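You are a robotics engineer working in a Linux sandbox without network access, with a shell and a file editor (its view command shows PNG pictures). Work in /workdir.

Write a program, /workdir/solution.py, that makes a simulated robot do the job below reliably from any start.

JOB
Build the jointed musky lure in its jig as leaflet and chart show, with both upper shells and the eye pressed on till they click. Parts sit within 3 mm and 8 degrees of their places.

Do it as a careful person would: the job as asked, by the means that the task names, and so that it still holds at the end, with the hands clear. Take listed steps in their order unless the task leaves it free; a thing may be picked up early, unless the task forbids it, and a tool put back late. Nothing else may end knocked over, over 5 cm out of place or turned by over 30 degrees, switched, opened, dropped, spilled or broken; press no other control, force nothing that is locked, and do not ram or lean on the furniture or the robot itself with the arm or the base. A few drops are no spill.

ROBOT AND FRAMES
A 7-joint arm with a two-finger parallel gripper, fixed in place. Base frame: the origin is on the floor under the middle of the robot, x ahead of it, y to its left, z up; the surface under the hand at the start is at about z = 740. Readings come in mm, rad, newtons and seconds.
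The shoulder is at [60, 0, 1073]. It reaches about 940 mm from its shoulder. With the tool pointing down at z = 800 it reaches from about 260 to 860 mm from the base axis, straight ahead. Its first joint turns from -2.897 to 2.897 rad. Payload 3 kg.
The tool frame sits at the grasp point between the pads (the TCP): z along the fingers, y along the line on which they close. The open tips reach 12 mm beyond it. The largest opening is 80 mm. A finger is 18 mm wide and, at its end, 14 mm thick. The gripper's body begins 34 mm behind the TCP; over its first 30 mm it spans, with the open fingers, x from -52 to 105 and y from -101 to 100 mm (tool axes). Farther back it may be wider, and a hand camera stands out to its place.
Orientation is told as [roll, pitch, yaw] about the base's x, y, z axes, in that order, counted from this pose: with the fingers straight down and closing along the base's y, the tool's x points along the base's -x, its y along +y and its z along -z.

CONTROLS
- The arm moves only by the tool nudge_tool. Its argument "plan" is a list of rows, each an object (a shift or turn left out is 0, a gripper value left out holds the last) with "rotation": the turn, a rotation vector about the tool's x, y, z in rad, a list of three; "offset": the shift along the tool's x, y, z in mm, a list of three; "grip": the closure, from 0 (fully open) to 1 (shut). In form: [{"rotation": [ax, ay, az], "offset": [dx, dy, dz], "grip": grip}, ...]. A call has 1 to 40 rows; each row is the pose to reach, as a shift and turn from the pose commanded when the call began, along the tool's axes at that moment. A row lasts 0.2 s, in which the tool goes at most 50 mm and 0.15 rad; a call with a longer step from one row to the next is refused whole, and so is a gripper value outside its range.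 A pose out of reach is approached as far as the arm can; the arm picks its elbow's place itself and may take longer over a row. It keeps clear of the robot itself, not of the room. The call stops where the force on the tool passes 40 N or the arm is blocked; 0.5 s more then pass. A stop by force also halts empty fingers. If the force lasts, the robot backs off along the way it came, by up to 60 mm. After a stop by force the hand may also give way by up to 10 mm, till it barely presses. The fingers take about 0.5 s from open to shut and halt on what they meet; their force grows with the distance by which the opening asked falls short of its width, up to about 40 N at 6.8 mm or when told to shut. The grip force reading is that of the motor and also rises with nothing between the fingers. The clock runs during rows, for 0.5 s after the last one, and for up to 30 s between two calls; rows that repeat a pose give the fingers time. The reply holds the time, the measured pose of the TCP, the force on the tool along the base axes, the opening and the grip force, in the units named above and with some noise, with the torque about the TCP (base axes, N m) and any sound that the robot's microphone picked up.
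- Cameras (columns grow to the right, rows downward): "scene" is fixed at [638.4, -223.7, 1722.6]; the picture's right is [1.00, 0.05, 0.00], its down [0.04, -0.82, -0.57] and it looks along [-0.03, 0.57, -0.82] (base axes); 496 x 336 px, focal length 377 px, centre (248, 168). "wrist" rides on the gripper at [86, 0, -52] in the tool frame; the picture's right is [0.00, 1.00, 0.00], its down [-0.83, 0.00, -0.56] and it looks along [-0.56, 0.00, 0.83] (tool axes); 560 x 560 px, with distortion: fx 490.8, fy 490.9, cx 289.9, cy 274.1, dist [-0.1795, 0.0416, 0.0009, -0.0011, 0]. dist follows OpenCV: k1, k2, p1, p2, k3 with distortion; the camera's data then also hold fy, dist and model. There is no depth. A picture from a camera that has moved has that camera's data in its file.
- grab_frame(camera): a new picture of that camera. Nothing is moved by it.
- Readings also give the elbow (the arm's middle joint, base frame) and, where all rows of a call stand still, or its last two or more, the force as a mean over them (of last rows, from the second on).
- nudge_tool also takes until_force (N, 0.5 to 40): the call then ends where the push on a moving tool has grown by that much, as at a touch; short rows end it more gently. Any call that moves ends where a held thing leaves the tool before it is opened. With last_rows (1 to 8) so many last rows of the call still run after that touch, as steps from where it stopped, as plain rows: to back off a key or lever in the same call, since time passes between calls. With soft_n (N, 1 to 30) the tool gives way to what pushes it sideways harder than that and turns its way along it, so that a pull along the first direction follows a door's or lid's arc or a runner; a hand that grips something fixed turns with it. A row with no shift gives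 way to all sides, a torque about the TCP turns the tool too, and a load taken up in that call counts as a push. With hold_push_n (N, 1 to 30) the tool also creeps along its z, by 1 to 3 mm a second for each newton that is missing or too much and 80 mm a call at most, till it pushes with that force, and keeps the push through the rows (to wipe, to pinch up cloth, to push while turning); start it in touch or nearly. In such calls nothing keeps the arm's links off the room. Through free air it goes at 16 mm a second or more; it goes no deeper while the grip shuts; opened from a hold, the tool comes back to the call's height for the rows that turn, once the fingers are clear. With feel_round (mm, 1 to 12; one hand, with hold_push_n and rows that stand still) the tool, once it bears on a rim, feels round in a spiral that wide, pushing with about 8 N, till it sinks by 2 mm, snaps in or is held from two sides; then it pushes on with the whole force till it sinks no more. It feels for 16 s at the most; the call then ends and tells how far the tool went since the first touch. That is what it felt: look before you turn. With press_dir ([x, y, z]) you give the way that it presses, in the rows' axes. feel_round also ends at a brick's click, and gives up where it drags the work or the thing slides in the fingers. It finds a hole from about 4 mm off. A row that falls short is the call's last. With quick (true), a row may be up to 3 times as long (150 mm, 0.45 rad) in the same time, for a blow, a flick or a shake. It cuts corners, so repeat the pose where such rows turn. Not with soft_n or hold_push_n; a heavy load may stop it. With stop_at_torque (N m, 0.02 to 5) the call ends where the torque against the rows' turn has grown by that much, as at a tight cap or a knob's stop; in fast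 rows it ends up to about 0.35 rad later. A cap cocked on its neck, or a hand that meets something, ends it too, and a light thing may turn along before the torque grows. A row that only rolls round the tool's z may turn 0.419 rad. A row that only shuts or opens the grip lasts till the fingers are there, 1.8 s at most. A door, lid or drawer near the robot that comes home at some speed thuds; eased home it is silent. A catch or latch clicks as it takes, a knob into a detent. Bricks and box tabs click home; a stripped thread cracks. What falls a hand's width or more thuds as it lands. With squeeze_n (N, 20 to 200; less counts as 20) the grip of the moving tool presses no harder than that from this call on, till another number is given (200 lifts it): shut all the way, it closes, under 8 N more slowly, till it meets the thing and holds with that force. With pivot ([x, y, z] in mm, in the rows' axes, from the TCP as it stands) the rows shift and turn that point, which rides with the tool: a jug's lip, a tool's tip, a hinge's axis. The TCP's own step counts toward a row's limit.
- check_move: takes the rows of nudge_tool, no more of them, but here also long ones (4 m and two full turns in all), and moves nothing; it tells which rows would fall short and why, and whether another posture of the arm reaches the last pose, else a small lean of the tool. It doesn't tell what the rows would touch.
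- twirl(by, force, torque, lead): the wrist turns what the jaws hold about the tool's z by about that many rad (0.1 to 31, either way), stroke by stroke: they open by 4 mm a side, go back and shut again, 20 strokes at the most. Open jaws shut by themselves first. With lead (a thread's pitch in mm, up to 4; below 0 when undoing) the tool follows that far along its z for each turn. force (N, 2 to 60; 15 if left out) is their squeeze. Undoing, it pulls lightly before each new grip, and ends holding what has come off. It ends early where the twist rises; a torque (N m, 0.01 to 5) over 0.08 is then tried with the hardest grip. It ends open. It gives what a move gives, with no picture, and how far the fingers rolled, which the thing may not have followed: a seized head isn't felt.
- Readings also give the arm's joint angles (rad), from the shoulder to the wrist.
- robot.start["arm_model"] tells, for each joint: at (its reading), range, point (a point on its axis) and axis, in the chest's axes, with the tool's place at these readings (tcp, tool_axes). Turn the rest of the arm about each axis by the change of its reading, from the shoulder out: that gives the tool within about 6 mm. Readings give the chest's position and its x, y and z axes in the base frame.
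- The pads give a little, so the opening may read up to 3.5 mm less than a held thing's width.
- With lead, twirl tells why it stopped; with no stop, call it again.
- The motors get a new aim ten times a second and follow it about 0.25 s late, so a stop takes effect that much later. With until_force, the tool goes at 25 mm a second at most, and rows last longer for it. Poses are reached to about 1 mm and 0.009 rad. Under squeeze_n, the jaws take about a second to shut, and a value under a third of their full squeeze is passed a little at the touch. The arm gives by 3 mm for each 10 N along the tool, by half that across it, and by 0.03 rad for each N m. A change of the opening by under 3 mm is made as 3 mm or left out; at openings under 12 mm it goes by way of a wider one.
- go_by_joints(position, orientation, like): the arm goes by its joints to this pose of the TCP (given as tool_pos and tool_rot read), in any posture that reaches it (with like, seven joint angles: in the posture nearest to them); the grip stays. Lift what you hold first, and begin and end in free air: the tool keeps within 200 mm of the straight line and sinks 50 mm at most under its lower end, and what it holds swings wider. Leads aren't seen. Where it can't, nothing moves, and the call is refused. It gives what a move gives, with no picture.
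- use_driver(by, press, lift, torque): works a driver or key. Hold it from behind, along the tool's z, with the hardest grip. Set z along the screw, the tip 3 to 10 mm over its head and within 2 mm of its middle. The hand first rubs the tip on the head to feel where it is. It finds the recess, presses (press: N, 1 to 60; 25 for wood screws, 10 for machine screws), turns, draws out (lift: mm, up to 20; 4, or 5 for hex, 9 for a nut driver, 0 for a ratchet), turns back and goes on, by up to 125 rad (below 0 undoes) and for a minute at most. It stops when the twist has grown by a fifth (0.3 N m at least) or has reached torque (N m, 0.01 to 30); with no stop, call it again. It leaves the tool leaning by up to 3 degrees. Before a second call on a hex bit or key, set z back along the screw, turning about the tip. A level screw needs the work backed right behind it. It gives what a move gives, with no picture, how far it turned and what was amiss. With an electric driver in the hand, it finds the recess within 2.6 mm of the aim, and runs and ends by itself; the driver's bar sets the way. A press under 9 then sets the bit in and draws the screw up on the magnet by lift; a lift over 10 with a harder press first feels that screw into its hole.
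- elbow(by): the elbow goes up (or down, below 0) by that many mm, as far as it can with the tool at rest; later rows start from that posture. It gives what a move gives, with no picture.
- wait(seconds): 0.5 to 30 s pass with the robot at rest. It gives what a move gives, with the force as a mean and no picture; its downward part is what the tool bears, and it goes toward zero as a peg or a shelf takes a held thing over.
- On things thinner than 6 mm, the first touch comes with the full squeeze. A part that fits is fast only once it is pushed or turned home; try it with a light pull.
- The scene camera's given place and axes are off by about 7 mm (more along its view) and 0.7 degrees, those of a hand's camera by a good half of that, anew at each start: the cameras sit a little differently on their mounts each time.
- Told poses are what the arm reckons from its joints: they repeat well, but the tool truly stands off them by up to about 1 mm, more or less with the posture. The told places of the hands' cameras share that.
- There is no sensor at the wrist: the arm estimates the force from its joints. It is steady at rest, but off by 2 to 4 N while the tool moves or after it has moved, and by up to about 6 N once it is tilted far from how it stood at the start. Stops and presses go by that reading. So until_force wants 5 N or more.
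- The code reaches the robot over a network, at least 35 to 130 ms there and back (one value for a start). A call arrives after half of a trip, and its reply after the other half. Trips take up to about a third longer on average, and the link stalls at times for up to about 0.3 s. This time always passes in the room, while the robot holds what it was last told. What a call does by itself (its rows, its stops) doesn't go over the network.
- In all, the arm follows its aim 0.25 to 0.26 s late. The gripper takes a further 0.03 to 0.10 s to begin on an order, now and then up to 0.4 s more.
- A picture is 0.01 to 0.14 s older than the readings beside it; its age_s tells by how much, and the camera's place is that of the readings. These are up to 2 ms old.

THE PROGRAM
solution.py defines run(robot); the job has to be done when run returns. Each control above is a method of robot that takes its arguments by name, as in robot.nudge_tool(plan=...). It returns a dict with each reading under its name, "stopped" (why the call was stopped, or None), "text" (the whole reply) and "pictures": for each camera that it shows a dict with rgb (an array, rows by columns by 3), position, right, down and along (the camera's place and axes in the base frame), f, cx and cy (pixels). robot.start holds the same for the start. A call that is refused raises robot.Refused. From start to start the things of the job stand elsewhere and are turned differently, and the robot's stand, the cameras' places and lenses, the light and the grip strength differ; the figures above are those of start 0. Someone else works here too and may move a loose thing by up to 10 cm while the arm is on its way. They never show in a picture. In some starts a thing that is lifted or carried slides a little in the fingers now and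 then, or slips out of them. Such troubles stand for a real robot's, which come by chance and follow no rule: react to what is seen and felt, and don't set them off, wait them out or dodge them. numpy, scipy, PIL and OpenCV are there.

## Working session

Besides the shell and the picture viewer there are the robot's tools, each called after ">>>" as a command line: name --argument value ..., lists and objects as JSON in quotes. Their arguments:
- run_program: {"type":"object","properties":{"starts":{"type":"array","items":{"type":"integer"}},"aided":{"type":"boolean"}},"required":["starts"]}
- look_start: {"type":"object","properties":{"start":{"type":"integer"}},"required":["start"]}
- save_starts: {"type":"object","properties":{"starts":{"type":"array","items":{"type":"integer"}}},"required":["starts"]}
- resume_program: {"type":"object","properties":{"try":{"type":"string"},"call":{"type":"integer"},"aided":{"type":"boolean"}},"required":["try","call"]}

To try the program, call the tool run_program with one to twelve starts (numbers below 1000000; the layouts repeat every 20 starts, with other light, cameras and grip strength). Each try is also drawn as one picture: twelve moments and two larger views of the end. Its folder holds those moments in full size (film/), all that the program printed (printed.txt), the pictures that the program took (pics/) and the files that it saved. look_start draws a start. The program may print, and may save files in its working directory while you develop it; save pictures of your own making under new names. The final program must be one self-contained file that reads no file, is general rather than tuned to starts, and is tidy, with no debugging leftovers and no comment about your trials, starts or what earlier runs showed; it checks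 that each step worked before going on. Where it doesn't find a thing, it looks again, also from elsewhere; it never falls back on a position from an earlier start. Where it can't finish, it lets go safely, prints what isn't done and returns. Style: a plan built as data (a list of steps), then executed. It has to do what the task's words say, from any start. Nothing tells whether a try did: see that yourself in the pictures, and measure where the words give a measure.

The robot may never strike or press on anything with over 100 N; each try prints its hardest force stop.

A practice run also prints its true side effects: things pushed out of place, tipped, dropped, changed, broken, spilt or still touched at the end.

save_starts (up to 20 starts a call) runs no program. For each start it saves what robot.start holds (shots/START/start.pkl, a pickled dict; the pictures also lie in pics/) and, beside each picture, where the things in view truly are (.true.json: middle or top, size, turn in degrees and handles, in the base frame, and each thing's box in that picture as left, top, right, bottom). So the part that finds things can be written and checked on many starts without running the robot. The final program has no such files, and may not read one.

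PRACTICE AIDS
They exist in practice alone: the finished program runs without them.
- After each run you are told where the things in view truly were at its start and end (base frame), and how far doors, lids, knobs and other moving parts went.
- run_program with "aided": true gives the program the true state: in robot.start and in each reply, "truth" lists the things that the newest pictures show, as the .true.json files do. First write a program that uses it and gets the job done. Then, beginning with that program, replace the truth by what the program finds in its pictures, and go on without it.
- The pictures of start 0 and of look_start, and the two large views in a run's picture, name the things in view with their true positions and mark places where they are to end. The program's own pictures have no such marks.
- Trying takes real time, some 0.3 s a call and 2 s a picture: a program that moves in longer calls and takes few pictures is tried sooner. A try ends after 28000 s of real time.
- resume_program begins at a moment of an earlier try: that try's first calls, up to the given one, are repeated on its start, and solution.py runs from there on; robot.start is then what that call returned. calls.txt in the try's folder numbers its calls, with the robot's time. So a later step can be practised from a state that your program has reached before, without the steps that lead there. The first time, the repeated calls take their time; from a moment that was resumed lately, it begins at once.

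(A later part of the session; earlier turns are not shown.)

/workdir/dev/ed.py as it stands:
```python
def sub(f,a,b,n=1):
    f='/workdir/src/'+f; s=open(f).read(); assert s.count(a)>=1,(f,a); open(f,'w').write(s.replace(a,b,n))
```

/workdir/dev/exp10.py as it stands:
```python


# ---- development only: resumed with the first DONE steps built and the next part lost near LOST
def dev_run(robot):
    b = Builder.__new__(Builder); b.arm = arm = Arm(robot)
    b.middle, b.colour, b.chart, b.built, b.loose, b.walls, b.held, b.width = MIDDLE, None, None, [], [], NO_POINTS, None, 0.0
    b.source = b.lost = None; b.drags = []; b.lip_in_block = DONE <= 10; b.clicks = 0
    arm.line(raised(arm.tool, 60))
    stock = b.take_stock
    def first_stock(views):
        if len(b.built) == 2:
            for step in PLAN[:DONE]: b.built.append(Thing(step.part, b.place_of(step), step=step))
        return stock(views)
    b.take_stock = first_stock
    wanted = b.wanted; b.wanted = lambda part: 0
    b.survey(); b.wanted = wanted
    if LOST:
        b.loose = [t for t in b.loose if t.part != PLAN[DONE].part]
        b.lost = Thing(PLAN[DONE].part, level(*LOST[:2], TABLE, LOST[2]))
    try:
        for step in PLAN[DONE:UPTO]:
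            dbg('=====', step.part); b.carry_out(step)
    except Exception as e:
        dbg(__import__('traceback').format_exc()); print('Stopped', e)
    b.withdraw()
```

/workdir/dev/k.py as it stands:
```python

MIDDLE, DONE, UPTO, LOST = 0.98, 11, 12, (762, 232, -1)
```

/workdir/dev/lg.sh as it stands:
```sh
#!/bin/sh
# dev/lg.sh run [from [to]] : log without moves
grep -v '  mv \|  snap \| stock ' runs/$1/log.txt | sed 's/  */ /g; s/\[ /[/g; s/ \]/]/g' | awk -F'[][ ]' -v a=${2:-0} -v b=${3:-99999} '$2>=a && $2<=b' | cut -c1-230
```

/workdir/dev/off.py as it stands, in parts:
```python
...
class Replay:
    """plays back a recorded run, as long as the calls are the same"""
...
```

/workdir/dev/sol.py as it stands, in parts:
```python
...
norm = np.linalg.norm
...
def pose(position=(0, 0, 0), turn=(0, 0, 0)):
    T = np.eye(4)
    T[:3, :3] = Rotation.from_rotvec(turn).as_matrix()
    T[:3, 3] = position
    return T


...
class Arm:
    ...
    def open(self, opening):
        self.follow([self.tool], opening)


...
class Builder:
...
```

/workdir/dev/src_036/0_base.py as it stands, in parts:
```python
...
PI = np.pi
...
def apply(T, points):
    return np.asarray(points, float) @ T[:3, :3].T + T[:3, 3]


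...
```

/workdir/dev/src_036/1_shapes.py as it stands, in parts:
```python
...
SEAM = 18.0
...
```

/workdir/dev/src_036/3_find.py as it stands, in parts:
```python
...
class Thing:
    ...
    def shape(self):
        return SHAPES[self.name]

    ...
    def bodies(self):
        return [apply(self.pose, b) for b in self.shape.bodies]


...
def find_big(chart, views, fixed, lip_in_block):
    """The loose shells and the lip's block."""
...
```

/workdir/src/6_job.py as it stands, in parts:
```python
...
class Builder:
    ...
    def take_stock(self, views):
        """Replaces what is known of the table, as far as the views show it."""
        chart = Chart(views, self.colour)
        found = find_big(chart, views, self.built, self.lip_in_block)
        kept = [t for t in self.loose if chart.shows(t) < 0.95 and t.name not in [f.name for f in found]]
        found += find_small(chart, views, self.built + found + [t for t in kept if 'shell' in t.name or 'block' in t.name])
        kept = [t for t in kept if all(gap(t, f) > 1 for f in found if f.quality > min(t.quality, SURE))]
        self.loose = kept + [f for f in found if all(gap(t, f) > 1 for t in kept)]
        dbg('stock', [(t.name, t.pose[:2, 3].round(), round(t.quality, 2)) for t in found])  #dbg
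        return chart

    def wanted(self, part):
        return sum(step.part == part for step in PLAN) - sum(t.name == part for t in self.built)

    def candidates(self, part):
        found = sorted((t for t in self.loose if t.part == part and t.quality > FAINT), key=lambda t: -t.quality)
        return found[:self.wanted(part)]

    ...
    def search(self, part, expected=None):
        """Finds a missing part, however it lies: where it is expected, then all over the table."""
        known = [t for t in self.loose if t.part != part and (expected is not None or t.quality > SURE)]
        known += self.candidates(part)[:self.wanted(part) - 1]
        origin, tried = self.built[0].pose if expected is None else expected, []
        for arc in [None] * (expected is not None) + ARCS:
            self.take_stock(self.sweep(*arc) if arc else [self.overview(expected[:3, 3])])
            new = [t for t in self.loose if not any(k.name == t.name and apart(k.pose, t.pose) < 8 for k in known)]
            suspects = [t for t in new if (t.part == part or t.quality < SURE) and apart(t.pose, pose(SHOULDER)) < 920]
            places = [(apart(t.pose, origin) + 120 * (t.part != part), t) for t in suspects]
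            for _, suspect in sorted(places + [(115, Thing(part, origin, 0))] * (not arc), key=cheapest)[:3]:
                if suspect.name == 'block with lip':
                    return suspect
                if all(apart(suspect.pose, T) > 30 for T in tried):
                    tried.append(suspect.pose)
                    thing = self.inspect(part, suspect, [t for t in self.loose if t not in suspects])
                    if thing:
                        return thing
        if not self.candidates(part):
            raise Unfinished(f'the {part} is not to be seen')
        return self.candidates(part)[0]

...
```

>>> resume_program --try "035_start3018" --call 264 --aided true

```text
start 3018: the program ran to its end; ended at 829 s after 119 calls; force stops 0; side effects: none; picture: runs/038_start3018/film.png
truly, at the start (base frame, mm): lower head shell middle [112.0, 501.0, 749.0], turned -105.0 degrees; lower tail shell middle [314.0, 692.0, 749.0], turned 121.0 degrees; wire hanger middle [567.0, 464.0, 748.0], turned 131.0 degrees; wire hanger middle [218.0, 746.0, 748.0], turned 36.0 degrees; wire hanger middle [449.0, 664.0, 748.0], turned -43.0 degrees; joint link middle [394.0, 391.0, 748.0], turned -123.0 degrees; large ballast slug middle [490.0, 323.0, 748.0], turned 60.0 degrees; small ballast slug middle [557.0, 291.0, 748.0], turned 44.0 degrees; rattle chamber middle [592.0, 500.0, 748.0], turned -67.0 degrees; diving lip middle [661.0, 457.0, 763.0], turned -54.0 degrees; upper head shell middle [694.0, 209.0, 751.0], turned -43.0 degrees; upper tail shell middle [737.0, 317.0, 749.0], turned -86.0 degrees; glass eye middle [611.0, 117.0, 745.0], turned -160.0 degrees
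truly, at the end (base frame, mm): lower head shell middle [533.0, 423.0, 761.0], turned -45.0 degrees; lower tail shell middle [426.0, 529.0, 761.0], turned -45.0 degrees; wire hanger middle [528.0, 394.0, 769.0], turned -135.0 degrees; wire hanger middle [591.0, 365.0, 769.0], turned -45.0 degrees; wire hanger middle [406.0, 524.0, 769.0], turned -135.0 degrees; wire hanger middle [392.0, 562.0, 769.0], turned 136.0 degrees; joint link middle [467.0, 489.0, 769.0], turned 134.0 degrees; large ballast slug middle [518.0, 428.0, 769.0], turned 74.0 degrees; small ballast slug middle [434.0, 518.0, 769.0], turned 90.0 degrees; rattle chamber middle [506.0, 458.0, 769.0], turned -51.0 degrees; diving lip middle [543.0, 366.0, 770.0], turned -45.0 degrees; upper head shell middle [693.0, 206.0, 751.0], turned -43.0 degrees; upper tail shell middle [779.0, 186.0, 749.0], turned -69.0 degrees; glass eye middle [611.0, 117.0, 745.0], turned -160.0 degrees; slotted block middle [657.0, 454.0, 747.0], turned -54.0 degrees; leaflet middle [502.0, 872.0, 873.0], turned -44.0 degrees
Trying again: there was no room to take the upper tail shell.
Trying again: there was no room to take the upper tail shell.
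Stopped the upper tail shell is not to be seen
```

```bash
cd /workdir; dev/lg.sh 038_start3018 | cut -c1-330 | head -70
```

```text
[23 514s] calibrated 0.78 [492.89 462.87] -44.99 [2.29 -3.29 -4.26] [-0.1 0.01 0.04] [86.46 -0.06 -52.77] [1. 0.04 -0.33] 1
[23 514s] ===== upper tail shell
[33 541s] inspect upper tail shell upper tail shell [762. 232. 740.] 0 4 -> (array([780.35, 185.39, 758.]), 0.78, 180, True, '| true [1.4 -0.6] dz 9.0 dyaw 0 tilt 180')
[33 541s] drag upper tail shell None
[33 541s] TROUBLE there was no room to take the upper tail shell
[44 595s] inspect upper tail shell upper tail shell [780.35 185.39 758.] 0 4 -> (array([780.37, 184.96, 758.]), 0.72, 180, True, '| true [1.4 -1.] dz 9.0 dyaw 0 tilt 180')
[44 595s] drag upper tail shell None
[44 595s] TROUBLE there was no room to take the upper tail shell
[55 645s] inspect upper tail shell upper tail shell [780.37 184.96 758.] 0 4 -> None
[63 691s] inspect upper tail shell small slug [904.76 335.78 740.] 0.21 4 -> None
[93 762s] by joints [1.878, -0.871, -0.813, 3.032, -0.785, 0.991, -0.567] None
[99 772s] inspect upper tail shell small slug [130.79 272.55 740.] 0.2 4 -> None
[117 823s] Traceback (most recent call last):
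```

```bash
cd /workdir/dev; cat > t80.py <<'EOF'
from off import *
import sol
src=open('/workdir/dev/k.py').read()+open('/workdir/dev/exp10.py').read()
ns=sol.__dict__; exec(src,ns)
class Stop(BaseException): pass
def drag(self,thing):
    pickle.dump((self.built,self.loose,self.walls,thing,self.arm.tool),open('/workdir/dev/s3018.pkl','wb')); cv2.imwrite('/workdir/dev/chart3018.png',self.chart.table.astype(np.uint8)*255)
    raise Stop
sol.Builder.drag=drag
try: ns['dev_run'](Replay('/workdir/runs/038_start3018'))
except Stop: pass
built,loose,walls,thing,tool=pickle.load(open('s3018.pkl','rb'))
for t in loose: print(t.name,t.pose[:3,3],round(t.quality,2))
w=walls[walls[:,2]<750]; print(np.c_[np.degrees(np.arctan2(w[:,1],w[:,0]-60)),norm(w[:,:2]-[60,0],axis=1)][::6].round().tolist())
EOF
python3 t80.py; sed -n 1,140p ../src/3_find.py
```

```text
block [658.64 453.88 740.  ] 0.89
upper head shell [694.67 205.74 740.  ] 0.79
lower tail shell [780.49 185.09 740.  ] 0.78
glass eye [612.71 116.8  740.  ] 0.98
upper tail shell [780.35 185.39 758.  ] 0.78
[[-9.0, 1000.0], [-6.0, 928.0], [-4.0, 964.0], [18.0, 942.0], [21.0, 924.0], [24.0, 912.0], [27.0, 902.0], [29.0, 894.0], [32.0, 888.0], [35.0, 882.0], [38.0, 882.0], [40.0, 882.0], [43.0, 888.0], [52.0, 844.0], [55.0, 846.0], [58.0, 854.0], [61.0, 862.0], [63.0, 876.0], [66.0, 890.0], [69.0, 906.0], [72.0, 926.0], [74.0, 950.0], [95.0, 1000.0], [97.0, 964.0], [100.0, 928.0], [103.0, 902.0], [106.0, 876.0], [108.0, 854.0], [111.0, 834.0], [114.0, 604.0], [117.0, 604.0], [119.0, 604.0], [122.0, 604.0], [125.0, 604.0], [128.0, 604.0]]
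# ---------------------------------------------------------------- finding things on the table

FAINT = 0.35          # a fit of less quality than this shows nothing
CLEAR = 0.42          # the least quality of a fit in a close look
SURE = 0.55           # a fit of more quality than this leaves no doubt


def chroma(image):
    log = np.log(image + 6)
    return np.stack([log[..., 0] - log[..., 1], log[..., 2] - log[..., 1]], -1)


def table_chroma(views):
    """The commonest colour in the pictures, which is the table's."""
    values = np.vstack([chroma(v.image[::4, ::4])[v.cover()[::4, ::4] > 0] for v in views])
    middle = np.median(values, 0)
    for _ in range(5):
        middle = values[norm(values - middle, axis=1) < 0.12].mean(0)
    return middle


class Chart:
    """The pictures laid flat, at the height of the parts' middles, and sorted by colour."""

    def __init__(self, views, table_colour, cell=1.5):
        self.cell = cell
        corners = np.vstack([self.footprint(v) for v in views])
        self.low = corners.min(0)
        columns, rows = np.ceil((corners.max(0) - self.low) / cell).astype(int)
        self.grid = (np.stack(np.meshgrid(np.arange(columns), np.arange(rows)), -1) * cell + self.low).astype(np.float32)
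        total, weight = np.zeros((rows, columns, 3), np.float32), np.zeros((rows, columns), np.float32)
        for view in views:
            (left, top), (right, bottom) = np.sort(self.cells(self.footprint(view)), 0)[[0, -1]].astype(int)
            window = np.s_[top:bottom, left:right]
            local = apply(inv(view.camera), np.dstack([self.grid[window], np.full(weight[window].shape, TABLE + 8)]))
            at = view.pixels(local.astype(np.float32))
            inside = np.minimum(cv2.distanceTransform(view.cover(margin=12), cv2.DIST_L2, 3), 30)
            w = lookup(inside, at) ** 2 * (local[..., 2] > 30) * (300 / norm(local, axis=-1)) ** 10
            total[window] += lookup(view.image, at) * w[..., None]
            weight[window] += w
        self.seen = weight > 0
        self.inner = cv2.erode(self.seen.astype(np.uint8), disc(4))
        image = cv2.GaussianBlur(total / np.maximum(weight, 1e-30)[..., None], (0, 0), 0.7)
        red, blue = np.moveaxis(chroma(image) - table_colour, -1, 0)
        self.red, self.blue = red, blue
        self.warm = self.seen & ((red > 0.24) | (blue < -0.25))
        self.gray = self.seen & ~self.warm & (red + blue > 0.18)
        self.table = self.seen & ~self.warm & ~self.gray

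    @staticmethod
    def footprint(view):
        rays = np.array([[x, y, 1] for x in (-0.72, 0, 0.72) for y in (-0.72, 0.72)]) @ view.camera[:3, :3].T
        eye = view.camera[:3, 3]
        spots = eye[:2] + rays[:, :2] * (eye[2] - TABLE) / np.maximum(-rays[:, 2:], 0.05)
        return np.clip(spots, SHOULDER[:2] - 1100, SHOULDER[:2] + 1100)

    def cells(self, points):
        return (np.asarray(points)[..., :2] - self.low) / self.cell

    def blobs(self, mask, least, most=np.inf, close=0):
        """The connected patches of a mask whose area lies within the limits, as index arrays."""
        mask = mask.astype(np.uint8)
        if close:
            mask = cv2.morphologyEx(mask, cv2.MORPH_CLOSE, np.ones((close, close), np.uint8))
        count, labels, stats, _ = cv2.connectedComponentsWithStats(mask)
        for i in range(1, count):
            left, top, width, height, area = stats[i]
            if least <= area * self.cell ** 2 <= most:
                rows, columns = np.nonzero(labels[top:top + height, left:left + width] == i)
                yield rows + top, columns + left

    def shows(self, thing):
        """The share of a thing that lies well within the pictures."""
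        return lookup(self.inner, self.cells(solid([thing])), cv2.INTER_NEAREST).mean()

    def around(self, blob, free, width=9.0):
        """The share of table in what was seen of a patch's surroundings."""
        pad = int(width / self.cell)
        top, left = max(blob[0].min() - pad, 0), max(blob[1].min() - pad, 0)
        window = np.s_[top:blob[0].max() + pad + 1, left:blob[1].max() + pad + 1]
        return (self.table & free)[window].sum() / max((self.seen & free)[window].sum() - len(blob[0]), 1)

    def shade(self, things, views, margin):
        """The cells behind which these things stand in any of the views."""
        mask = np.zeros(self.seen.shape, np.uint8)
        for thing in things:
            for view in facing(views, thing.pose, 3) or views[:1]:
                eye = view.camera[:3, 3]
                for body in thing.shape.bodies:
                    ray = apply(thing.pose, body) - eye
                    spots = eye + ray * (TABLE + 8 - eye[2]) / np.minimum(ray[:, 2:], -10)
                    cv2.fillConvexPoly(mask, cv2.convexHull(self.cells(spots).round().astype(np.int32)), 1)
        return cv2.dilate(mask, disc(margin / self.cell)) > 0

    def match(self, outline, free, symmetry, count):
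        """The places where a footprint covers coloured cells and has table all round it."""
        cell = 3 * self.cell
        signed = np.where(free, self.warm * 1.0 - self.table, 0).astype(np.float32)
        signed = cv2.resize(signed, None, fx=1 / 3, fy=1 / 3, interpolation=cv2.INTER_AREA)
        half = int(norm(outline[:, :2], axis=1).max() / cell) + 5
        best, best_yaw = np.full(signed.shape, -9.0), np.zeros(signed.shape)
        for yaw in np.linspace(0, symmetry, int(symmetry * half / 2), endpoint=False):
            inside = np.zeros((2 * half + 1,) * 2, np.uint8)
            corners = (apply(level(yaw=yaw), outline)[:, :2] / cell + half) * 16
            cv2.fillConvexPoly(inside, cv2.convexHull(corners.astype(np.int32)), 1, shift=4)
            rim = cv2.dilate(inside, disc(3)) - cv2.dilate(inside, disc(1))
            inside = cv2.erode(inside, disc(1))
            score = cv2.filter2D(signed, -1, inside / inside.sum() - rim / rim.sum(), borderType=cv2.BORDER_CONSTANT)
            best_yaw[score > best] = yaw
            best = np.maximum(best, score)
        for _ in range(count):
            row, column = np.unravel_index(best.argmax(), best.shape)
            if best[row, column] < 1.3:
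                return
            yield level(*self.low + cell * np.array([column, row]) + self.cell, TABLE, best_yaw[row, column])
            cv2.circle(best, (int(column), int(row)), int(45 / cell), -9, -1)


def disc(radius):
    return cv2.getStructuringElement(cv2.MORPH_ELLIPSE, (2 * int(round(radius)) + 1,) * 2)


def facing(views, T, count):
    """Those views, nearest first, that have a place in the picture."""
    shown = [v for v in views if lookup(v.cover(margin=8), v.project([T[:3, 3] + [0, 0, 8]]), cv2.INTER_NEAREST)[0]]
    return sorted(shown, key=lambda v: norm(v.camera[:3, 3] - T[:3, 3]))[:count]


@dataclass(eq=False)
class Thing:
    name: str
    pose: np.ndarray
    quality: float = 1.0
    step: object = None   # the step by which it was set in

    @property
    def shape(self):
        return SHAPES[self.name]

    @property
```

View /workdir/runs/038_start3018/film.png

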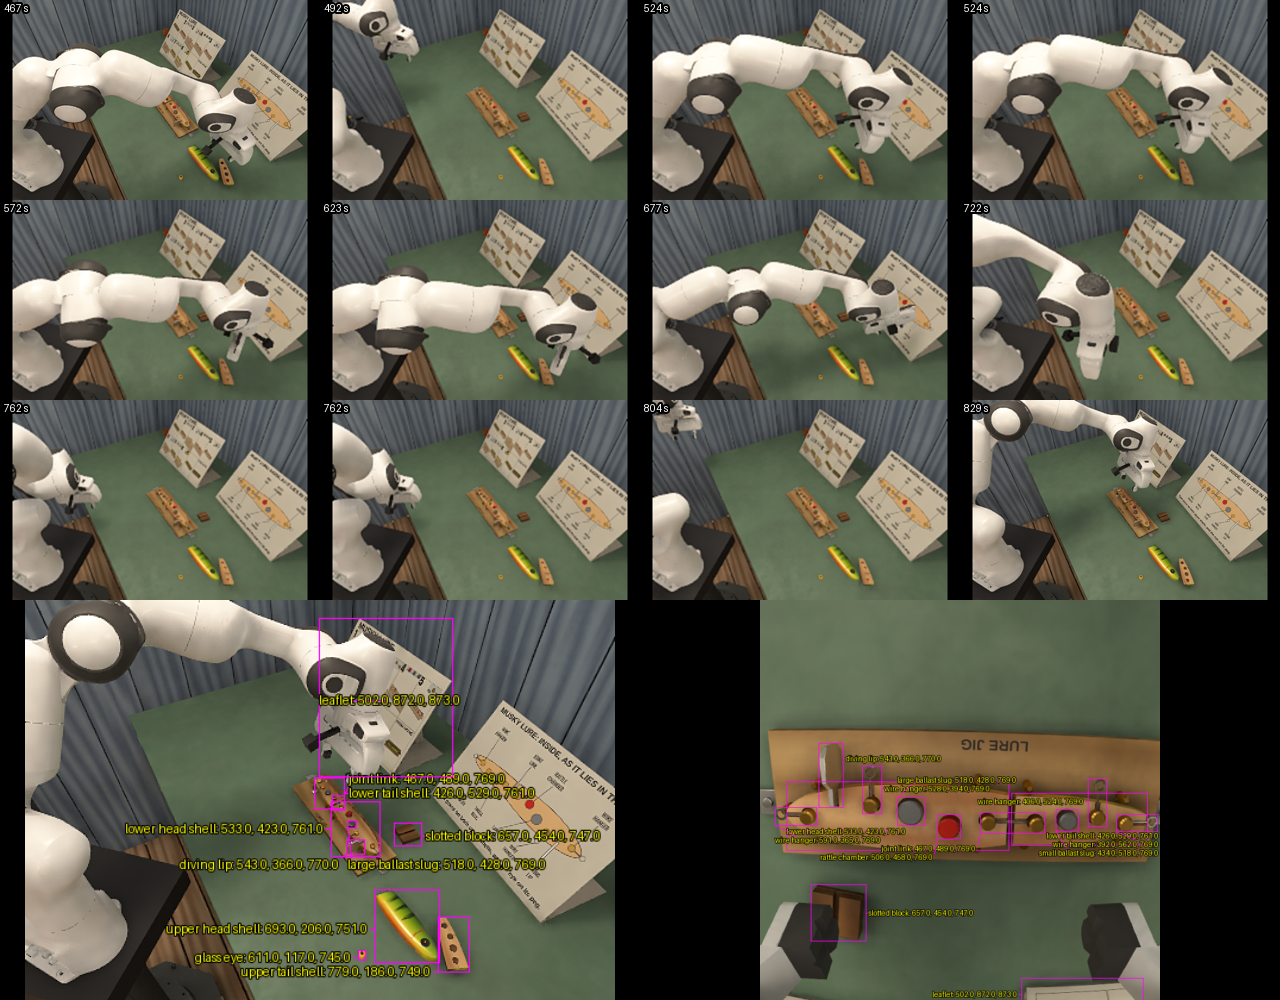

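```bash
cd /workdir; sed -n 140,280p src/3_find.py; cat src/1_shapes.py | sed -n 60,153p
```

```text
    @property
    def part(self):
        return 'diving lip' if self.name == 'block with lip' else self.name

    @property
    def fallen(self):
        """Whether it lies otherwise than level on the table or, for the lip, in its block."""
        return self.name in HOLDS and not np.allclose(self.pose[2], [0, 0, 1, TABLE])

    def bodies(self):
        return [apply(self.pose, b) for b in self.shape.bodies]


def gap(a, b):
    """The level distance between two things; about 0 where they overlap."""
    return max(0, cKDTree(solid([a])[:, :2]).query(solid([b])[:, :2])[0].min() - 0.5)


def best_fit(views, guesses, shift, turn, hidden=(), count=2):
    """The best of some (name, pose) guesses, as a Thing, by the nearest `count` views."""
    views = facing(views, guesses[0][1], count) or views
    return max((Thing(name, *track(views, SHAPES[name], T, shift, turn, hidden)) for name, T in guesses),
               key=lambda thing: thing.quality)


def find_jig(chart, views):
    for T in chart.match(rectangle(-168, 168, -56, 56, 0), chart.seen, PI, 1):
        T = T @ level(yaw=PI) if np.cos(yaw_of(T) + PI / 2 - bearing(T[:3, 3])) < 0 else T
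        return [best_fit(views, [('jig', T @ level(0, 10, JIG_HEIGHT))], 8, 0.05)]
    return []


def fit_camera(views, jig):
    """Fits the jig's pose and the camera's mounting error together; returns the fit's quality and both."""
    rig, shape, marks = views[0].rig, SHAPES['jig'], rectangle(-80, 80, *JIG_BOARD[2:], 0)
    spread = np.array([15, 15, 0.03, 3, 3, 6, 0.01, 0.01, 0.01])

    def to_camera(x, view):
        return inv(view.camera @ pose(x[3:6], x[6:])) @ jig @ level(x[0], x[1], 0, x[2])

    def corrected(x):
        return jig @ level(x[0], x[1], 0, x[2]), rig.correction @ pose(x[3:6], x[6:])

    def misses(x):
        return np.r_[np.ravel([v.pixels(apply(to_camera(x, v), marks)) - s for v, s in zip(views, seen)]) / 3, x / spread]

    seen = [v.project(apply(track([v], shape, jig, 24, 0.05)[0], marks)) for v in views]
    jig, rig.correction = corrected(least_squares(misses, np.zeros(9), x_scale=spread, loss='soft_l1').x)
    x, quality, _ = fit([(v, v.cover(), shape, to_camera) for v in views], spread, (12, 8, 5, 3, 2, 1.5))
    return quality, *corrected(x)


def find_big(chart, views, fixed, lip_in_block):
    """The loose shells and the lip's block."""
    seen, free = [], ~chart.shade(fixed, views, 3)
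    for end, outline in (('head', HEAD), ('tail', TAIL)):
        for T in chart.match(shell_rim(outline, 0), free, 2 * PI, 3):
            middle = chart.cells(apply(T, levels(np.linspace(-35, 35, 15), [-8, 0, 8], [0])[:, :3, 3]))
            red, blue = lookup(chart.red, middle), lookup(chart.blue, middle)
            name = f"{'lower' if np.mean((red > 0.2) & (blue > -0.55)) > 0.5 else 'upper'} {end} shell"
            seen.append(best_fit(views, [(name, T), (name, T @ level(yaw=PI))], 8, 0.12))
        free &= ~chart.shade([t for t in seen if t.quality > 0.65], views, 3)
    for T in chart.match(rectangle(-24, 24, -24, 24, 0), free, PI / 2, 3):
        block = best_fit(views, [('block', T)], 8, 0.3)
        guesses = [('block with lip', block.pose @ level(yaw=k * PI / 2) @ LIP_IN_BLOCK) for k in range(4)]
        seen.append(best_fit(views, guesses, 2, 0.03) if lip_in_block else block)
    found = []
    for thing in sorted(seen, key=lambda t: -t.quality):
        if thing.quality > 0.5 and chart.shows(thing) > 0.8 and not any(t.name == thing.name or gap(t, thing) < 1 for t in found):
            found.append(thing)
    return found


def find_small(chart, views, big):
    """The slugs, rattle, eye and brass barrels, as if they stood; one that lies fits poorly."""
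    free = ~chart.shade(big, views, 4)
    hidden = [b for thing in big for b in thing.bodies()]
    gray = cv2.morphologyEx((chart.gray & free).astype(np.uint8), cv2.MORPH_OPEN, disc(2))
    found = []
    for mask in (chart.warm & free, gray):
        for blob in chart.blobs(mask, 50, 1900 if mask is gray else 1100):
            if chart.around(blob, free) < 0.55:
                continue
            red, blue = np.median(chart.red[blob]), np.median(chart.blue[blob])
            if mask is gray:
                names = ['small slug', 'large slug']
            else:
                names = ['rattle chamber'] if red + blue > 0.35 else ['barrel', 'glass eye']
            T = level(*chart.grid[blob].mean(0), TABLE)
            found.append(best_fit(views, [(name, T) for name in names], 10 if mask is gray else 5, 0, hidden))
    wired = find_wires(views, [t for t in found if t.name == 'barrel'], hidden)
    return wired + [t for t in found if t.name != 'barrel' and all(gap(t, w) > 1 for w in wired)]


def find_wires(views, barrels, hidden):
    """Tells the barrels apart by their wires: the link joins two, and a hanger ends in a ring."""
    links, found = [], []
    for a, b in combinations(barrels, 2):
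        if abs(apart(a.pose, b.pose) - 38) < 3:
            T = joining(a.pose, b.pose)
            poses = T @ levels([0], [0, -0.7, 0.7], [0])
            merits = [best_of(v, wire(-11, 11), poses, v.cover()) for v in facing(views, T, 2) or views]
            links.append((np.max(merits), T, a, b))
    for merit, T, a, b in sorted(links, key=lambda link: -link[0])[:1]:
        if merit > 0.5:
            found.append(best_fit(views, [('joint link', T)], 1, 0.03))
            barrels = [t for t in barrels if t not in (a, b)]
    for barrel in barrels:
        T, _ = wire_direction(facing(views, barrel.pose, 2) or views, barrel.pose, hidden)
        found.append(best_fit(views, [('wire hanger', T)], 1, 0.03))
    return found


def wire_shown(view, T, mask):
    """The share of a hanger's wire and ring that a picture's mask leaves open."""
    return lookup(mask, view.project(apply(T, np.vstack(HANGER_WIRE.lines))), cv2.INTER_NEAREST).mean()


def wire_direction(views, barrel, hidden=()):
    """The pose of the hanger whose barrel stands so, and how well its wire shows."""
    fans = [barrel @ levels([0], [0], yaw + np.radians(2.5) * steps_within(3)) for yaw in ALL_ROUND]
    scores = []
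    for view in views:
        mask = view.cover(hidden)
        scores.append(np.concatenate([best_of(view, HANGER_WIRE, fan, mask) * wire_shown(view, fan[0], mask) ** 0.5
                                      for fan in fans]))
    scores = np.max(scores, 0)
    return np.vstack(fans)[scores.argmax()], scores.max()


def follow_wire(views, thing, hidden=()):
    """The thing as it is, or fitted anew if it is a hanger whose wire plainly points elsewhere."""
    if thing.name == 'wire hanger':
        T, plain = wire_direction(views, thing.pose)
        if plain > SURE and angle_between(T, thing.pose) > 0.1:
            return best_fit(views, [(thing.name, T)], 2, 0.05, hidden)
    return thing


    return cylinder(BARREL, sunk) + HANGER_WIRE


def link(sunk=0.0):
    return cylinder(BARREL, sunk).at(level(-19)) + cylinder(BARREL, sunk).at(level(19)) + wire(-12, 12)


def shell_rim(outline, z, scale=1.0, inset=0.0):
    x, w = np.array(outline, float)
    x = x * (1 - inset / x[-1])
    side = np.c_[x, w * scale, np.full(len(x), z)]
    return np.vstack([side, side[::-1] * [1, -1, 1], side[:1]])


def shell_body(outline):
    """An upper shell: seam at z = 0, back at z = 18."""
    return np.vstack([shell_rim(outline, *ring) for ring in SHELL_PROFILE])


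def lower_shell(outline, pockets):
    body = shell_body(outline) * [1, 1, -1] + [0, 0, SEAM]
    rims = [circle(r, SEAM, x, y) for x, y, r in pockets]
    return Shape([body], [shell_rim(outline, SEAM)] + rims)


def lip():
    """A polished plate, of which mainly the upper edge shows; blade and tang are symmetric about z = 18."""
    blade, tang = [(-24, 28), (-17, 36), (1.7, 36), (8.3, 28)], [(8.3, 26), (22.3, 26), (24, 24.3)]
    bodies = [np.array([[x, y, h] for x in (-2, 2) for y, z in top for h in (z, 36 - z)], float) for top in (blade, tang)]
    chamfers = [np.array([[x, *a], [x, *b]], float) for x in (-2, 2) for a, b in (blade[:2], blade[2:])]
    half = [(-23.8, 10.2), (-17, 17.7), (1.7, 17.7), (8.3, 10), (8.3, 7.7), (23.8, 7.7)]
    face = [(y, 18 + z) for y, z in half] + [(y, 18 - z) for y, z in half[::-1]]
    faces = [np.array([[x, *corner] for corner in face + face[:1]]) for x in (2, -2)]
    return Shape(bodies, [rectangle(-2, 2, -17, 1.7, 36), rectangle(-2, 2, 8.3, 22.3, 26)] + chamfers, faces=faces)


def jig():
    peg = turned([(3.9, 0), (3.9, 11.2), (2.4, 14)])
    pegs = [(152.3, 0), (-152.3, 0)] + [(x, s * y) for x, y in JIG_PEGS for s in (1, -1)]
    board = Shape([box(*JIG_BOARD, -JIG_HEIGHT, 0)], [rectangle(*JIG_BOARD, 0)])
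    return board + Shape([peg + [x, y, 0] for x, y in pegs] + [box(-36.7, -33.3, -14.5, 14.5, 0, 11.5)])


SEAM = 18.0
POCKET_DEPTH = 9.0
JIG_HEIGHT = 12.0
JIG_BOARD = (-167.15, 167.15, -65.35, 45.45)
JIG_TABS = Shape([box(s * 167, s * 189, -11, 11, -JIG_HEIGHT, -8) for s in (1, -1)])
JIG_PEGS = [(-128.95, 17.7), (-48.15, 24.95), (-8.55, 28.6), (123.0, 22.5)]
SHELL_PROFILE = [(0, 1, 0), (6, 1, 0), (11, 0.975, 0.2), (15, 0.83, 1.8), (17, 0.64, 2.5), (18, 0.35, 3.5)]
HEAD = [[-90, -70, -50, -30, -10, 10, 30, 50, 65, 76, 84, 88, 90],
        [20.7, 23.6, 25.5, 26.6, 27, 26.4, 24.7, 21.6, 17.9, 13.8, 9.3, 5.1, 1.6]]
TAIL = [[-55, -40, -20, 0, 20, 40, 55], [7.3, 12, 15.7, 18.05, 19.5, 20.2, 20.4]]
HEAD_POCKETS = [(-74, 0, 6.5), (-45, 5, 9), (-14, -7, 10.5), (16, -11, 6.5), (70, 0, 6.5)]
TAIL_POCKETS = [(-36, 0, 6.5), (-11, -5, 6.5), (14, -3, 8), (39, 0, 6.5)]
EYE_PROFILE = [(7, 0), (7.5, 0.6), (7.5, 7.5), (6.6, 9.35), (4.2, 10.55)]
LIP_SEAT = level(46.5, -32.8)
EYE_SEAT = (52.0, 0.0, 18.2)
BARREL = 5.9          # the radius of the brass ends of link and hangers
HANGER_WIRE = wire(7, 20.5) + Shape([], [circle(r, 8, 25.2) for r in (3.55, 4.75)])
BLADE = Shape(lip().bodies[:1], lip().lines[:1] + lip().lines[2:])
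SLOTTED_BLOCK = Shape([box(-24, 24, -24, 24, 0, 14)], [rectangle(-24, -3, -24, 24, 14), rectangle(3, 24, -24, 24, 14)])
LIP_IN_BLOCK = level(0, 4.8, 5)
ROUND_PARTS = ('rattle chamber', 'small slug', 'large slug', 'glass eye')

# How a part that is the same either way up turns over into itself.
FLIPS = {name: pose((0, 0, 16), (PI, 0, 0)) for name in ('joint link', 'wire hanger') + ROUND_PARTS[:3]}
FLIPS['diving lip'] = pose((0, 0, 36), (0, PI, 0))

# What shows of the parts that stand in pockets.
SEATED = {'joint link': link(POCKET_DEPTH), 'wire hanger': hanger(POCKET_DEPTH),
          'rattle chamber': cylinder(8.5, POCKET_DEPTH), 'small slug': cylinder(7.5, POCKET_DEPTH),
          'large slug': cylinder(10, POCKET_DEPTH)}

SHAPES = {
    'jig': jig(),
    'tabs': JIG_TABS,
    'lower tail shell': lower_shell(TAIL, TAIL_POCKETS),
    'lower head shell': lower_shell(HEAD, HEAD_POCKETS) + Shape([], [rectangle(44, 49, -8, -21, SEAM)[[3, 0, 1, 2]]]),
    'upper tail shell': Shape([shell_body(TAIL)]),
    'upper head shell': Shape([shell_body(HEAD)], [circle(9.5, EYE_SEAT[2], *EYE_SEAT[:2])]),
    'joint link': link().two_sided(),
    'wire hanger': hanger().two_sided(),
    'barrel': cylinder(BARREL).two_sided(),
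    'rattle chamber': cylinder(8.5).two_sided(),
    'small slug': cylinder(7.5).two_sided(),
    'large slug': cylinder(10).two_sided(),
    'glass eye': Shape([turned(EYE_PROFILE)], [circle(3.5, 10.55)], [circle(7, 0), circle(3.1, 0)]),
    'diving lip': lip(),
    'block': Shape([box(-24, 24, -24, 24, 0, 14)], [rectangle(-24, 24, -24, 24, 14)]),
    'block with lip': SLOTTED_BLOCK.at(inv(LIP_IN_BLOCK)) + lip(),
}
```

```bash
cd /workdir/dev
cat > /tmp/e.py <<'EOF'
from ed import sub
sub('3_find.py', '''    def bodies(self):
        return [apply(self.pose, b) for b in self.shape.bodies]
''', '''    def bodies(self):
        return [apply(self.pose, b) for b in self.shape.bodies]

    def take_for_other_half(self):
        """A shell that has landed upside down looks like its other half."""
        self.name, self.pose = OTHER_HALF[self.name], self.pose @ pose((0, 0, SEAM), (PI, 0, 0))
''')
sub('1_shapes.py', '''# How a part that is the same''', '''OTHER_HALF = {f'{a} {end} shell': f'{b} {end} shell' for a, b in permutations(('lower', 'upper')) for end in ('head', 'tail')}

# How a part that is the same''')
sub('6_job.py', '''        found = find_big(chart, views, self.built, self.lip_in_block)
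''', '''        found = find_big(chart, views, self.built, self.lip_in_block)
        for shell in found:
            if shell.name in OTHER_HALF and not self.wanted(shell.name) and self.wanted(OTHER_HALF[shell.name]):
                shell.take_for_other_half()
''')
sub('6_job.py', '''            suspects = [t for t in new if''', '''            for shell in new:
                if shell.name == OTHER_HALF.get(part) and not self.candidates(part) and expected is not None:
                    self.loose += [k for k in known if k.name == shell.name]
                    shell.take_for_other_half()
            suspects = [t for t in new if''')
EOF
PYTHONPATH=. python3 /tmp/e.py; head -22 ../src/0_base.py
```

```text
"""Builds the jointed musky lure in its jig.

The hand camera surveys the table and is calibrated on the jig. Every part is
then found by fitting its outline to the pictures, picked, checked in the hand,
set in under force control and checked in its place. Lengths are in mm, angles
in rad; a pose is a 4 x 4 matrix, and a part's origin lies in its underside.
"""
from dataclasses import dataclass, field, replace
from functools import cache, lru_cache
from itertools import combinations, product
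from operator import itemgetter

import cv2
import numpy as np
from scipy.optimize import least_squares
from scipy.spatial import ConvexHull, cKDTree
from scipy.spatial.transform import Rotation

TABLE = 740.0
SHOULDER = np.array([60.0, 0.0, 1073.0])
PI = np.pi
ALL_ROUND = np.radians(np.arange(0, 360, 15))
```

```bash
cd /workdir; sed -i 's/from itertools import combinations, product/from itertools import combinations, permutations, product/' src/0_base.py; ./build.sh dev/dbg.py dev/k.py dev/exp10.py; python3 -c "import solution"
```

```text
(no output)
```

>>> resume_program --try "035_start3018" --call 264 --aided true

```text
start 3018: the program ran to its end; ended at 965 s after 233 calls; force stops 0; side effects: none; picture: runs/039_start3018/film.png
truly, at the start (base frame, mm): lower head shell middle [112.0, 501.0, 749.0], turned -105.0 degrees; lower tail shell middle [314.0, 692.0, 749.0], turned 121.0 degrees; wire hanger middle [567.0, 464.0, 748.0], turned 131.0 degrees; wire hanger middle [218.0, 746.0, 748.0], turned 36.0 degrees; wire hanger middle [449.0, 664.0, 748.0], turned -43.0 degrees; joint link middle [394.0, 391.0, 748.0], turned -123.0 degrees; large ballast slug middle [490.0, 323.0, 748.0], turned 60.0 degrees; small ballast slug middle [557.0, 291.0, 748.0], turned 44.0 degrees; rattle chamber middle [592.0, 500.0, 748.0], turned -67.0 degrees; diving lip middle [661.0, 457.0, 763.0], turned -54.0 degrees; upper head shell middle [694.0, 209.0, 751.0], turned -43.0 degrees; upper tail shell middle [737.0, 317.0, 749.0], turned -86.0 degrees; glass eye middle [611.0, 117.0, 745.0], turned -160.0 degrees
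truly, at the end (base frame, mm): lower head shell middle [533.0, 423.0, 761.0], turned -45.0 degrees; lower tail shell middle [426.0, 529.0, 761.0], turned -45.0 degrees; wire hanger middle [528.0, 394.0, 769.0], turned -135.0 degrees; wire hanger middle [591.0, 365.0, 769.0], turned -45.0 degrees; wire hanger middle [406.0, 524.0, 769.0], turned -135.0 degrees; wire hanger middle [392.0, 562.0, 769.0], turned 137.0 degrees; joint link middle [467.0, 489.0, 769.0], turned 135.0 degrees; large ballast slug middle [518.0, 428.0, 769.0], turned 74.0 degrees; rattle chamber middle [506.0, 458.0, 769.0], turned -51.0 degrees; diving lip middle [543.0, 366.0, 770.0], turned -45.0 degrees; upper head shell middle [693.0, 206.0, 751.0], turned -43.0 degrees; upper tail shell middle [426.0, 529.0, 779.0], turned -45.0 degrees; glass eye middle [611.0, 117.0, 745.0], turned -160.0 degrees; slotted block middle [657.0, 454.0, 747.0], turned -54.0 degrees; leaflet middle [502.0, 872.0, 873.0], turned -44.0 degrees
Trying again: the upper tail shell is not in the fingers.
Trying again: the upper tail shell is not in the fingers.
Trying again: the upper tail shell is not in the fingers.
Trying again: the upper tail shell is not in the fingers.
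Trying again: the upper tail shell is not in the fingers.
Trying again: the upper tail shell is not in the fingers.
Trying again: the upper tail shell is not in the fingers.
Trying again: the upper tail shell is not in the fingers.
```

```bash
cd /workdir; dev/lg.sh 039_start3018 | cut -c1-260 | head -90
```

```text
[23 515s] calibrated 0.78 [492.83 462.93] -44.96 [2.19 -3.33 -4.28] [-0.1 0.04 0.02] [86.47 -0.05 -52.73] [0.98 0.01 -0.3] 1
[23 515s] ===== upper tail shell
[33 542s] inspect upper tail shell upper tail shell [780.49 185.09 758.] 0.77 4 -> (array([780.34, 185.19, 758.]), 0.75, 180, True, '| true [1.3 -0.8] dz 9.0 dyaw 0 tilt 180')
[33 542s] choose upper tail shell [780.34 185.19] cost 23.45 direct False open 34.05 [0. -25.78 -87.04]
[35 551s] look upper tail shell 0.62 moved [0.67 -1.46] -0.0 | true [2. -2.3] dz 9.0 dyaw 0 tilt 180
[38 555s] shut 24.1 18.05 1.0 [0. 0. 0.] 0.0 | true [1.2 -1.6] dz 9.1 dyaw -1 tilt 179
[39 556s] TROUBLE the upper tail shell is not in the fingers
[50 578s] inspect upper tail shell upper tail shell [780.78 184.1 758.] 0.77 4 -> (array([780.59, 184.03, 758.]), 0.77, 180, True, '| true [1.6 -1.] dz 9.0 dyaw -0 tilt 180')
[50 578s] choose upper tail shell [780.59 184.03] cost 23.72 direct False open 34.05 [0. -25.78 -86.47]
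[52 588s] look upper tail shell 0.66 moved [0.28 -0.57] -0.0 | true [1.9 -1.5] dz 9.0 dyaw -0 tilt 180
[55 592s] shut 23.8 18.05 1.0 [0. 0. 0.] 0.0 | true [1.2 -0.7] dz 9.8 dyaw -0 tilt 180
[56 593s] TROUBLE the upper tail shell is not in the fingers
[67 615s] inspect upper tail shell upper tail shell [780.41 183.84 758.] 0.76 4 -> (array([780.47, 183.97, 758.]), 0.73, 180, True, '| true [1.5 -0.] dz 9.0 dyaw 0 tilt 180')
[67 615s] choose upper tail shell [780.47 183.97] cost 23.71 direct False open 34.05 [0. -25.78 -86.08]
[69 625s] look upper tail shell 0.64 moved [0.24 -0.82] -0.0 | true [1.7 -0.9] dz 9.0 dyaw 0 tilt 180
[72 629s] shut 24.0 18.05 1.0 [0. 0. 0.] 0.0 | true [1. -1.] dz 8.5 dyaw -1 tilt 180
[73 630s] TROUBLE the upper tail shell is not in the fingers
[75 632s] elbow [292.2 224. 1129.] [333.1, 149.1, 1172.0] [0.557, 1.014, -0.218, 1.302, -0.344, 0.894, 1.855]
[85 654s] inspect upper tail shell upper tail shell [780.36 183.43 758.] 0.77 4 -> (array([780.23, 183.42, 758.]), 0.72, 180, True, '| true [1.2 -0.6] dz 9.0 dyaw -0 tilt 180')
[85 654s] choose upper tail shell [780.23 183.42] cost 24.13 direct False open 34.05 [0. -25.78 -85.54]
[87 664s] look upper tail shell 0.67 moved [0.46 -0.7] -0.0 | true [1.7 -1.3] dz 9.0 dyaw -0 tilt 180
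[90 668s] shut 24.1 18.05 1.0 [0. 0. 0.] 0.0 | true [1.5 -1.] dz 9.4 dyaw 1 tilt 180
[91 669s] TROUBLE the upper tail shell is not in the fingers
[102 691s] inspect upper tail shell upper tail shell [780.98 183.6 758.] 0.77 4 -> (array([780.85, 183.61, 758.]), 0.67, 180, True, '| true [1.8 -0.4] dz 9.0 dyaw 0 tilt 180')
[102 691s] choose upper tail shell [780.85 183.61] cost 23.65 direct False open 34.05 [0. -25.78 -86.09]
[104 700s] look upper tail shell 0.7 moved [0.1 -0.51] -0.0 | true [1.9 -0.9] dz 9.0 dyaw 0 tilt 180
[107 705s] shut 24.0 18.05 1.0 [0. 0. 0.] 0.0 | true [1.5 -1.2] dz 8.7 dyaw -1 tilt 180
[108 706s] TROUBLE the upper tail shell is not in the fingers
[119 728s] inspect upper tail shell upper tail shell [780.76 183.68 758.] 0.77 4 -> (array([780.69, 183.56, 758.]), 0.7, 180, True, '| true [1.7 -0.4] dz 9.0 dyaw -0 tilt 180')
[119 728s] choose upper tail shell [780.69 183.56] cost 23.95 direct False open 34.05 [-0. -25.78 -85.46]
[121 737s] look upper tail shell 0.64 moved [0.56 -1.48] -0.0 | true [2.3 -1.9] dz 9.0 dyaw -0 tilt 180
[124 742s] shut 24.1 18.05 1.0 [0. 0. 0.] 0.0 | true [1.6 -1.5] dz 8.8 dyaw -0 tilt 180
[125 743s] TROUBLE the upper tail shell is not in the fingers
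[136 765s] inspect upper tail shell upper tail shell [780.85 182.24 758.] 0.77 4 -> (array([780.63, 182.02, 758.]), 0.66, 180, True, '| true [1.6 -1.] dz 9.0 dyaw 0 tilt 180')
[136 765s] choose upper tail shell [780.63 182.02] cost 24.64 direct False open 34.05 [0. -25.78 -85.12]
[138 774s] look upper tail shell 0.65 moved [0.58 -0.9] -0.0 | true [2.2 -1.9] dz 9.0 dyaw 0 tilt 180
[141 778s] shut 21.9 18.05 1.0 [0. 0. 0.] 0.0 | true [2.7 -2.] dz 9.1 dyaw 0 tilt 180
[142 779s] TROUBLE the upper tail shell is not in the fingers
[144 781s] elbow [292.2 221.9 1135.9] [319.9, 172.0, 1168.1] [0.684, 1.035, -0.384, 1.328, -0.166, 0.853, 1.747]
[154 803s] inspect upper tail shell upper tail shell [780.88 182.09 758.] 0.77 4 -> (array([780.7 , 182.01, 758.]), 0.75, 180, True, '| true [1.7 -1.] dz 9.0 dyaw -0 tilt 180')
[154 803s] choose upper tail shell [780.7 182.01] cost 24.41 direct False open 34.05 [0. -25.78 -85.15]
[156 812s] look upper tail shell 0.65 moved [0.58 -0.95] -0.0 | true [2.3 -1.9] dz 9.0 dyaw -0 tilt 180
[159 816s] shut 23.8 18.05 1.0 [0. 0. 0.] 0.0 | true [1.4 -0.5] dz 9.8 dyaw -0 tilt 180
[160 818s] TROUBLE the upper tail shell is not in the fingers
[171 840s] inspect upper tail shell upper tail shell [781.01 180.54 758.] 0.76 4 -> (array([780.82, 180.79, 758.]), 0.68, 180, True, '| true [1.8 -0.2] dz 9.0 dyaw 0 tilt 180')
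[171 840s] choose upper tail shell [780.82 180.79] cost 24.7 direct False open 55.91 [0. -25.78 102.42]
[173 844s] look upper tail shell 0.82 moved [-0.02 0.31] 0.0 | true [1.8 0.1] dz 9.0 dyaw 0 tilt 180
[176 849s] shut 40.4 39.91 1.0 [0. 0. 0.] 0.0 | true [1.2 -0.3] dz 8.6 dyaw 1 tilt 180
[177 850s] set down 20.43 [492.91 207.34] [-0. 80. -90.77] 832.23
[191 882s] inspect upper tail shell upper tail shell [479.5 189.47 758.] 0.67 4 -> (array([479.49, 189.39, 758.]), 0.8, 180, True, '| true [1.5 -0.6] dz 9.0 dyaw -0 tilt 180')
[191 882s] choose upper tail shell [479.49 189.39] cost 20.79 direct False open 52.9 [0. -33.8 67.33]
[193 887s] look upper tail shell 0.83 moved [0. 0.66] 0.0 | true [1.5 0.] dz 9.0 dyaw -0 tilt 180
[198 895s] shut 38.2 36.9 1.0 [0. 0. 0.] 0.0 | true [0.8 -0.1] dz 7.4 dyaw -0 tilt 180
[199 896s] set down 19.69 [492.91 207.34] [0. 80. -69.49] 797.49
[213 927s] inspect upper tail shell upper tail shell [512.84 188.89 740.] 0.88 4 -> (array([512.62, 188.98, 740.]), 0.83, 0, False, '| true [1.6 -0.] dz 0.0 dyaw 0 tilt 0')
[215 932s] check joint link 0.62 [-0.35 1.45] -0.86 | true [1.8 -0.1] dz 0.0 dyaw -180 tilt 0
[215 932s] check small slug 0.68 [-0.22 1.14] -0.0 | true [1.5 -0.4] dz 0.0 dyaw -135 tilt 0
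[215 932s] wire 0.89 2.24
[215 932s] check wire hanger 0.7 [-1.01 0.18] 2.24 | true [1.1 -0.4] dz 0.0 dyaw 1 tilt 0
[215 932s] wire 0.86 0.19
[215 932s] check wire hanger 0.61 [-0.01 0.69] -0.19 | true [1.5 -0.3] dz 0.0 dyaw -0 tilt 0
[215 932s] choose upper tail shell [512.62 188.98] cost 0.37 direct True open 60.4 [0. 0. 113.45]
[217 937s] look upper tail shell 0.83 moved [0.17 0.26] -0.09 | true [1.8 0.2] dz 0.0 dyaw 0 tilt 0
[221 941s] shut 37.6 38.4 0.85 [0.04 0.32 -0.68] -0.08 | true [0.6 0.1] dz 0.0 dyaw 0 tilt 0
[224 948s] in hand 0.9 0.85 [0.05 -0.06 -0.] -0.1 | true [1.2 -0.] dz -0.5 dyaw 0 tilt 0
[226 952s] proud 0.86 [-0.03 1.37]
[231 961s] check upper tail shell 0.78 [0.74 0.54] 0.0 | true [1.9 -0.5] dz 0.0 dyaw 0 tilt 0
```

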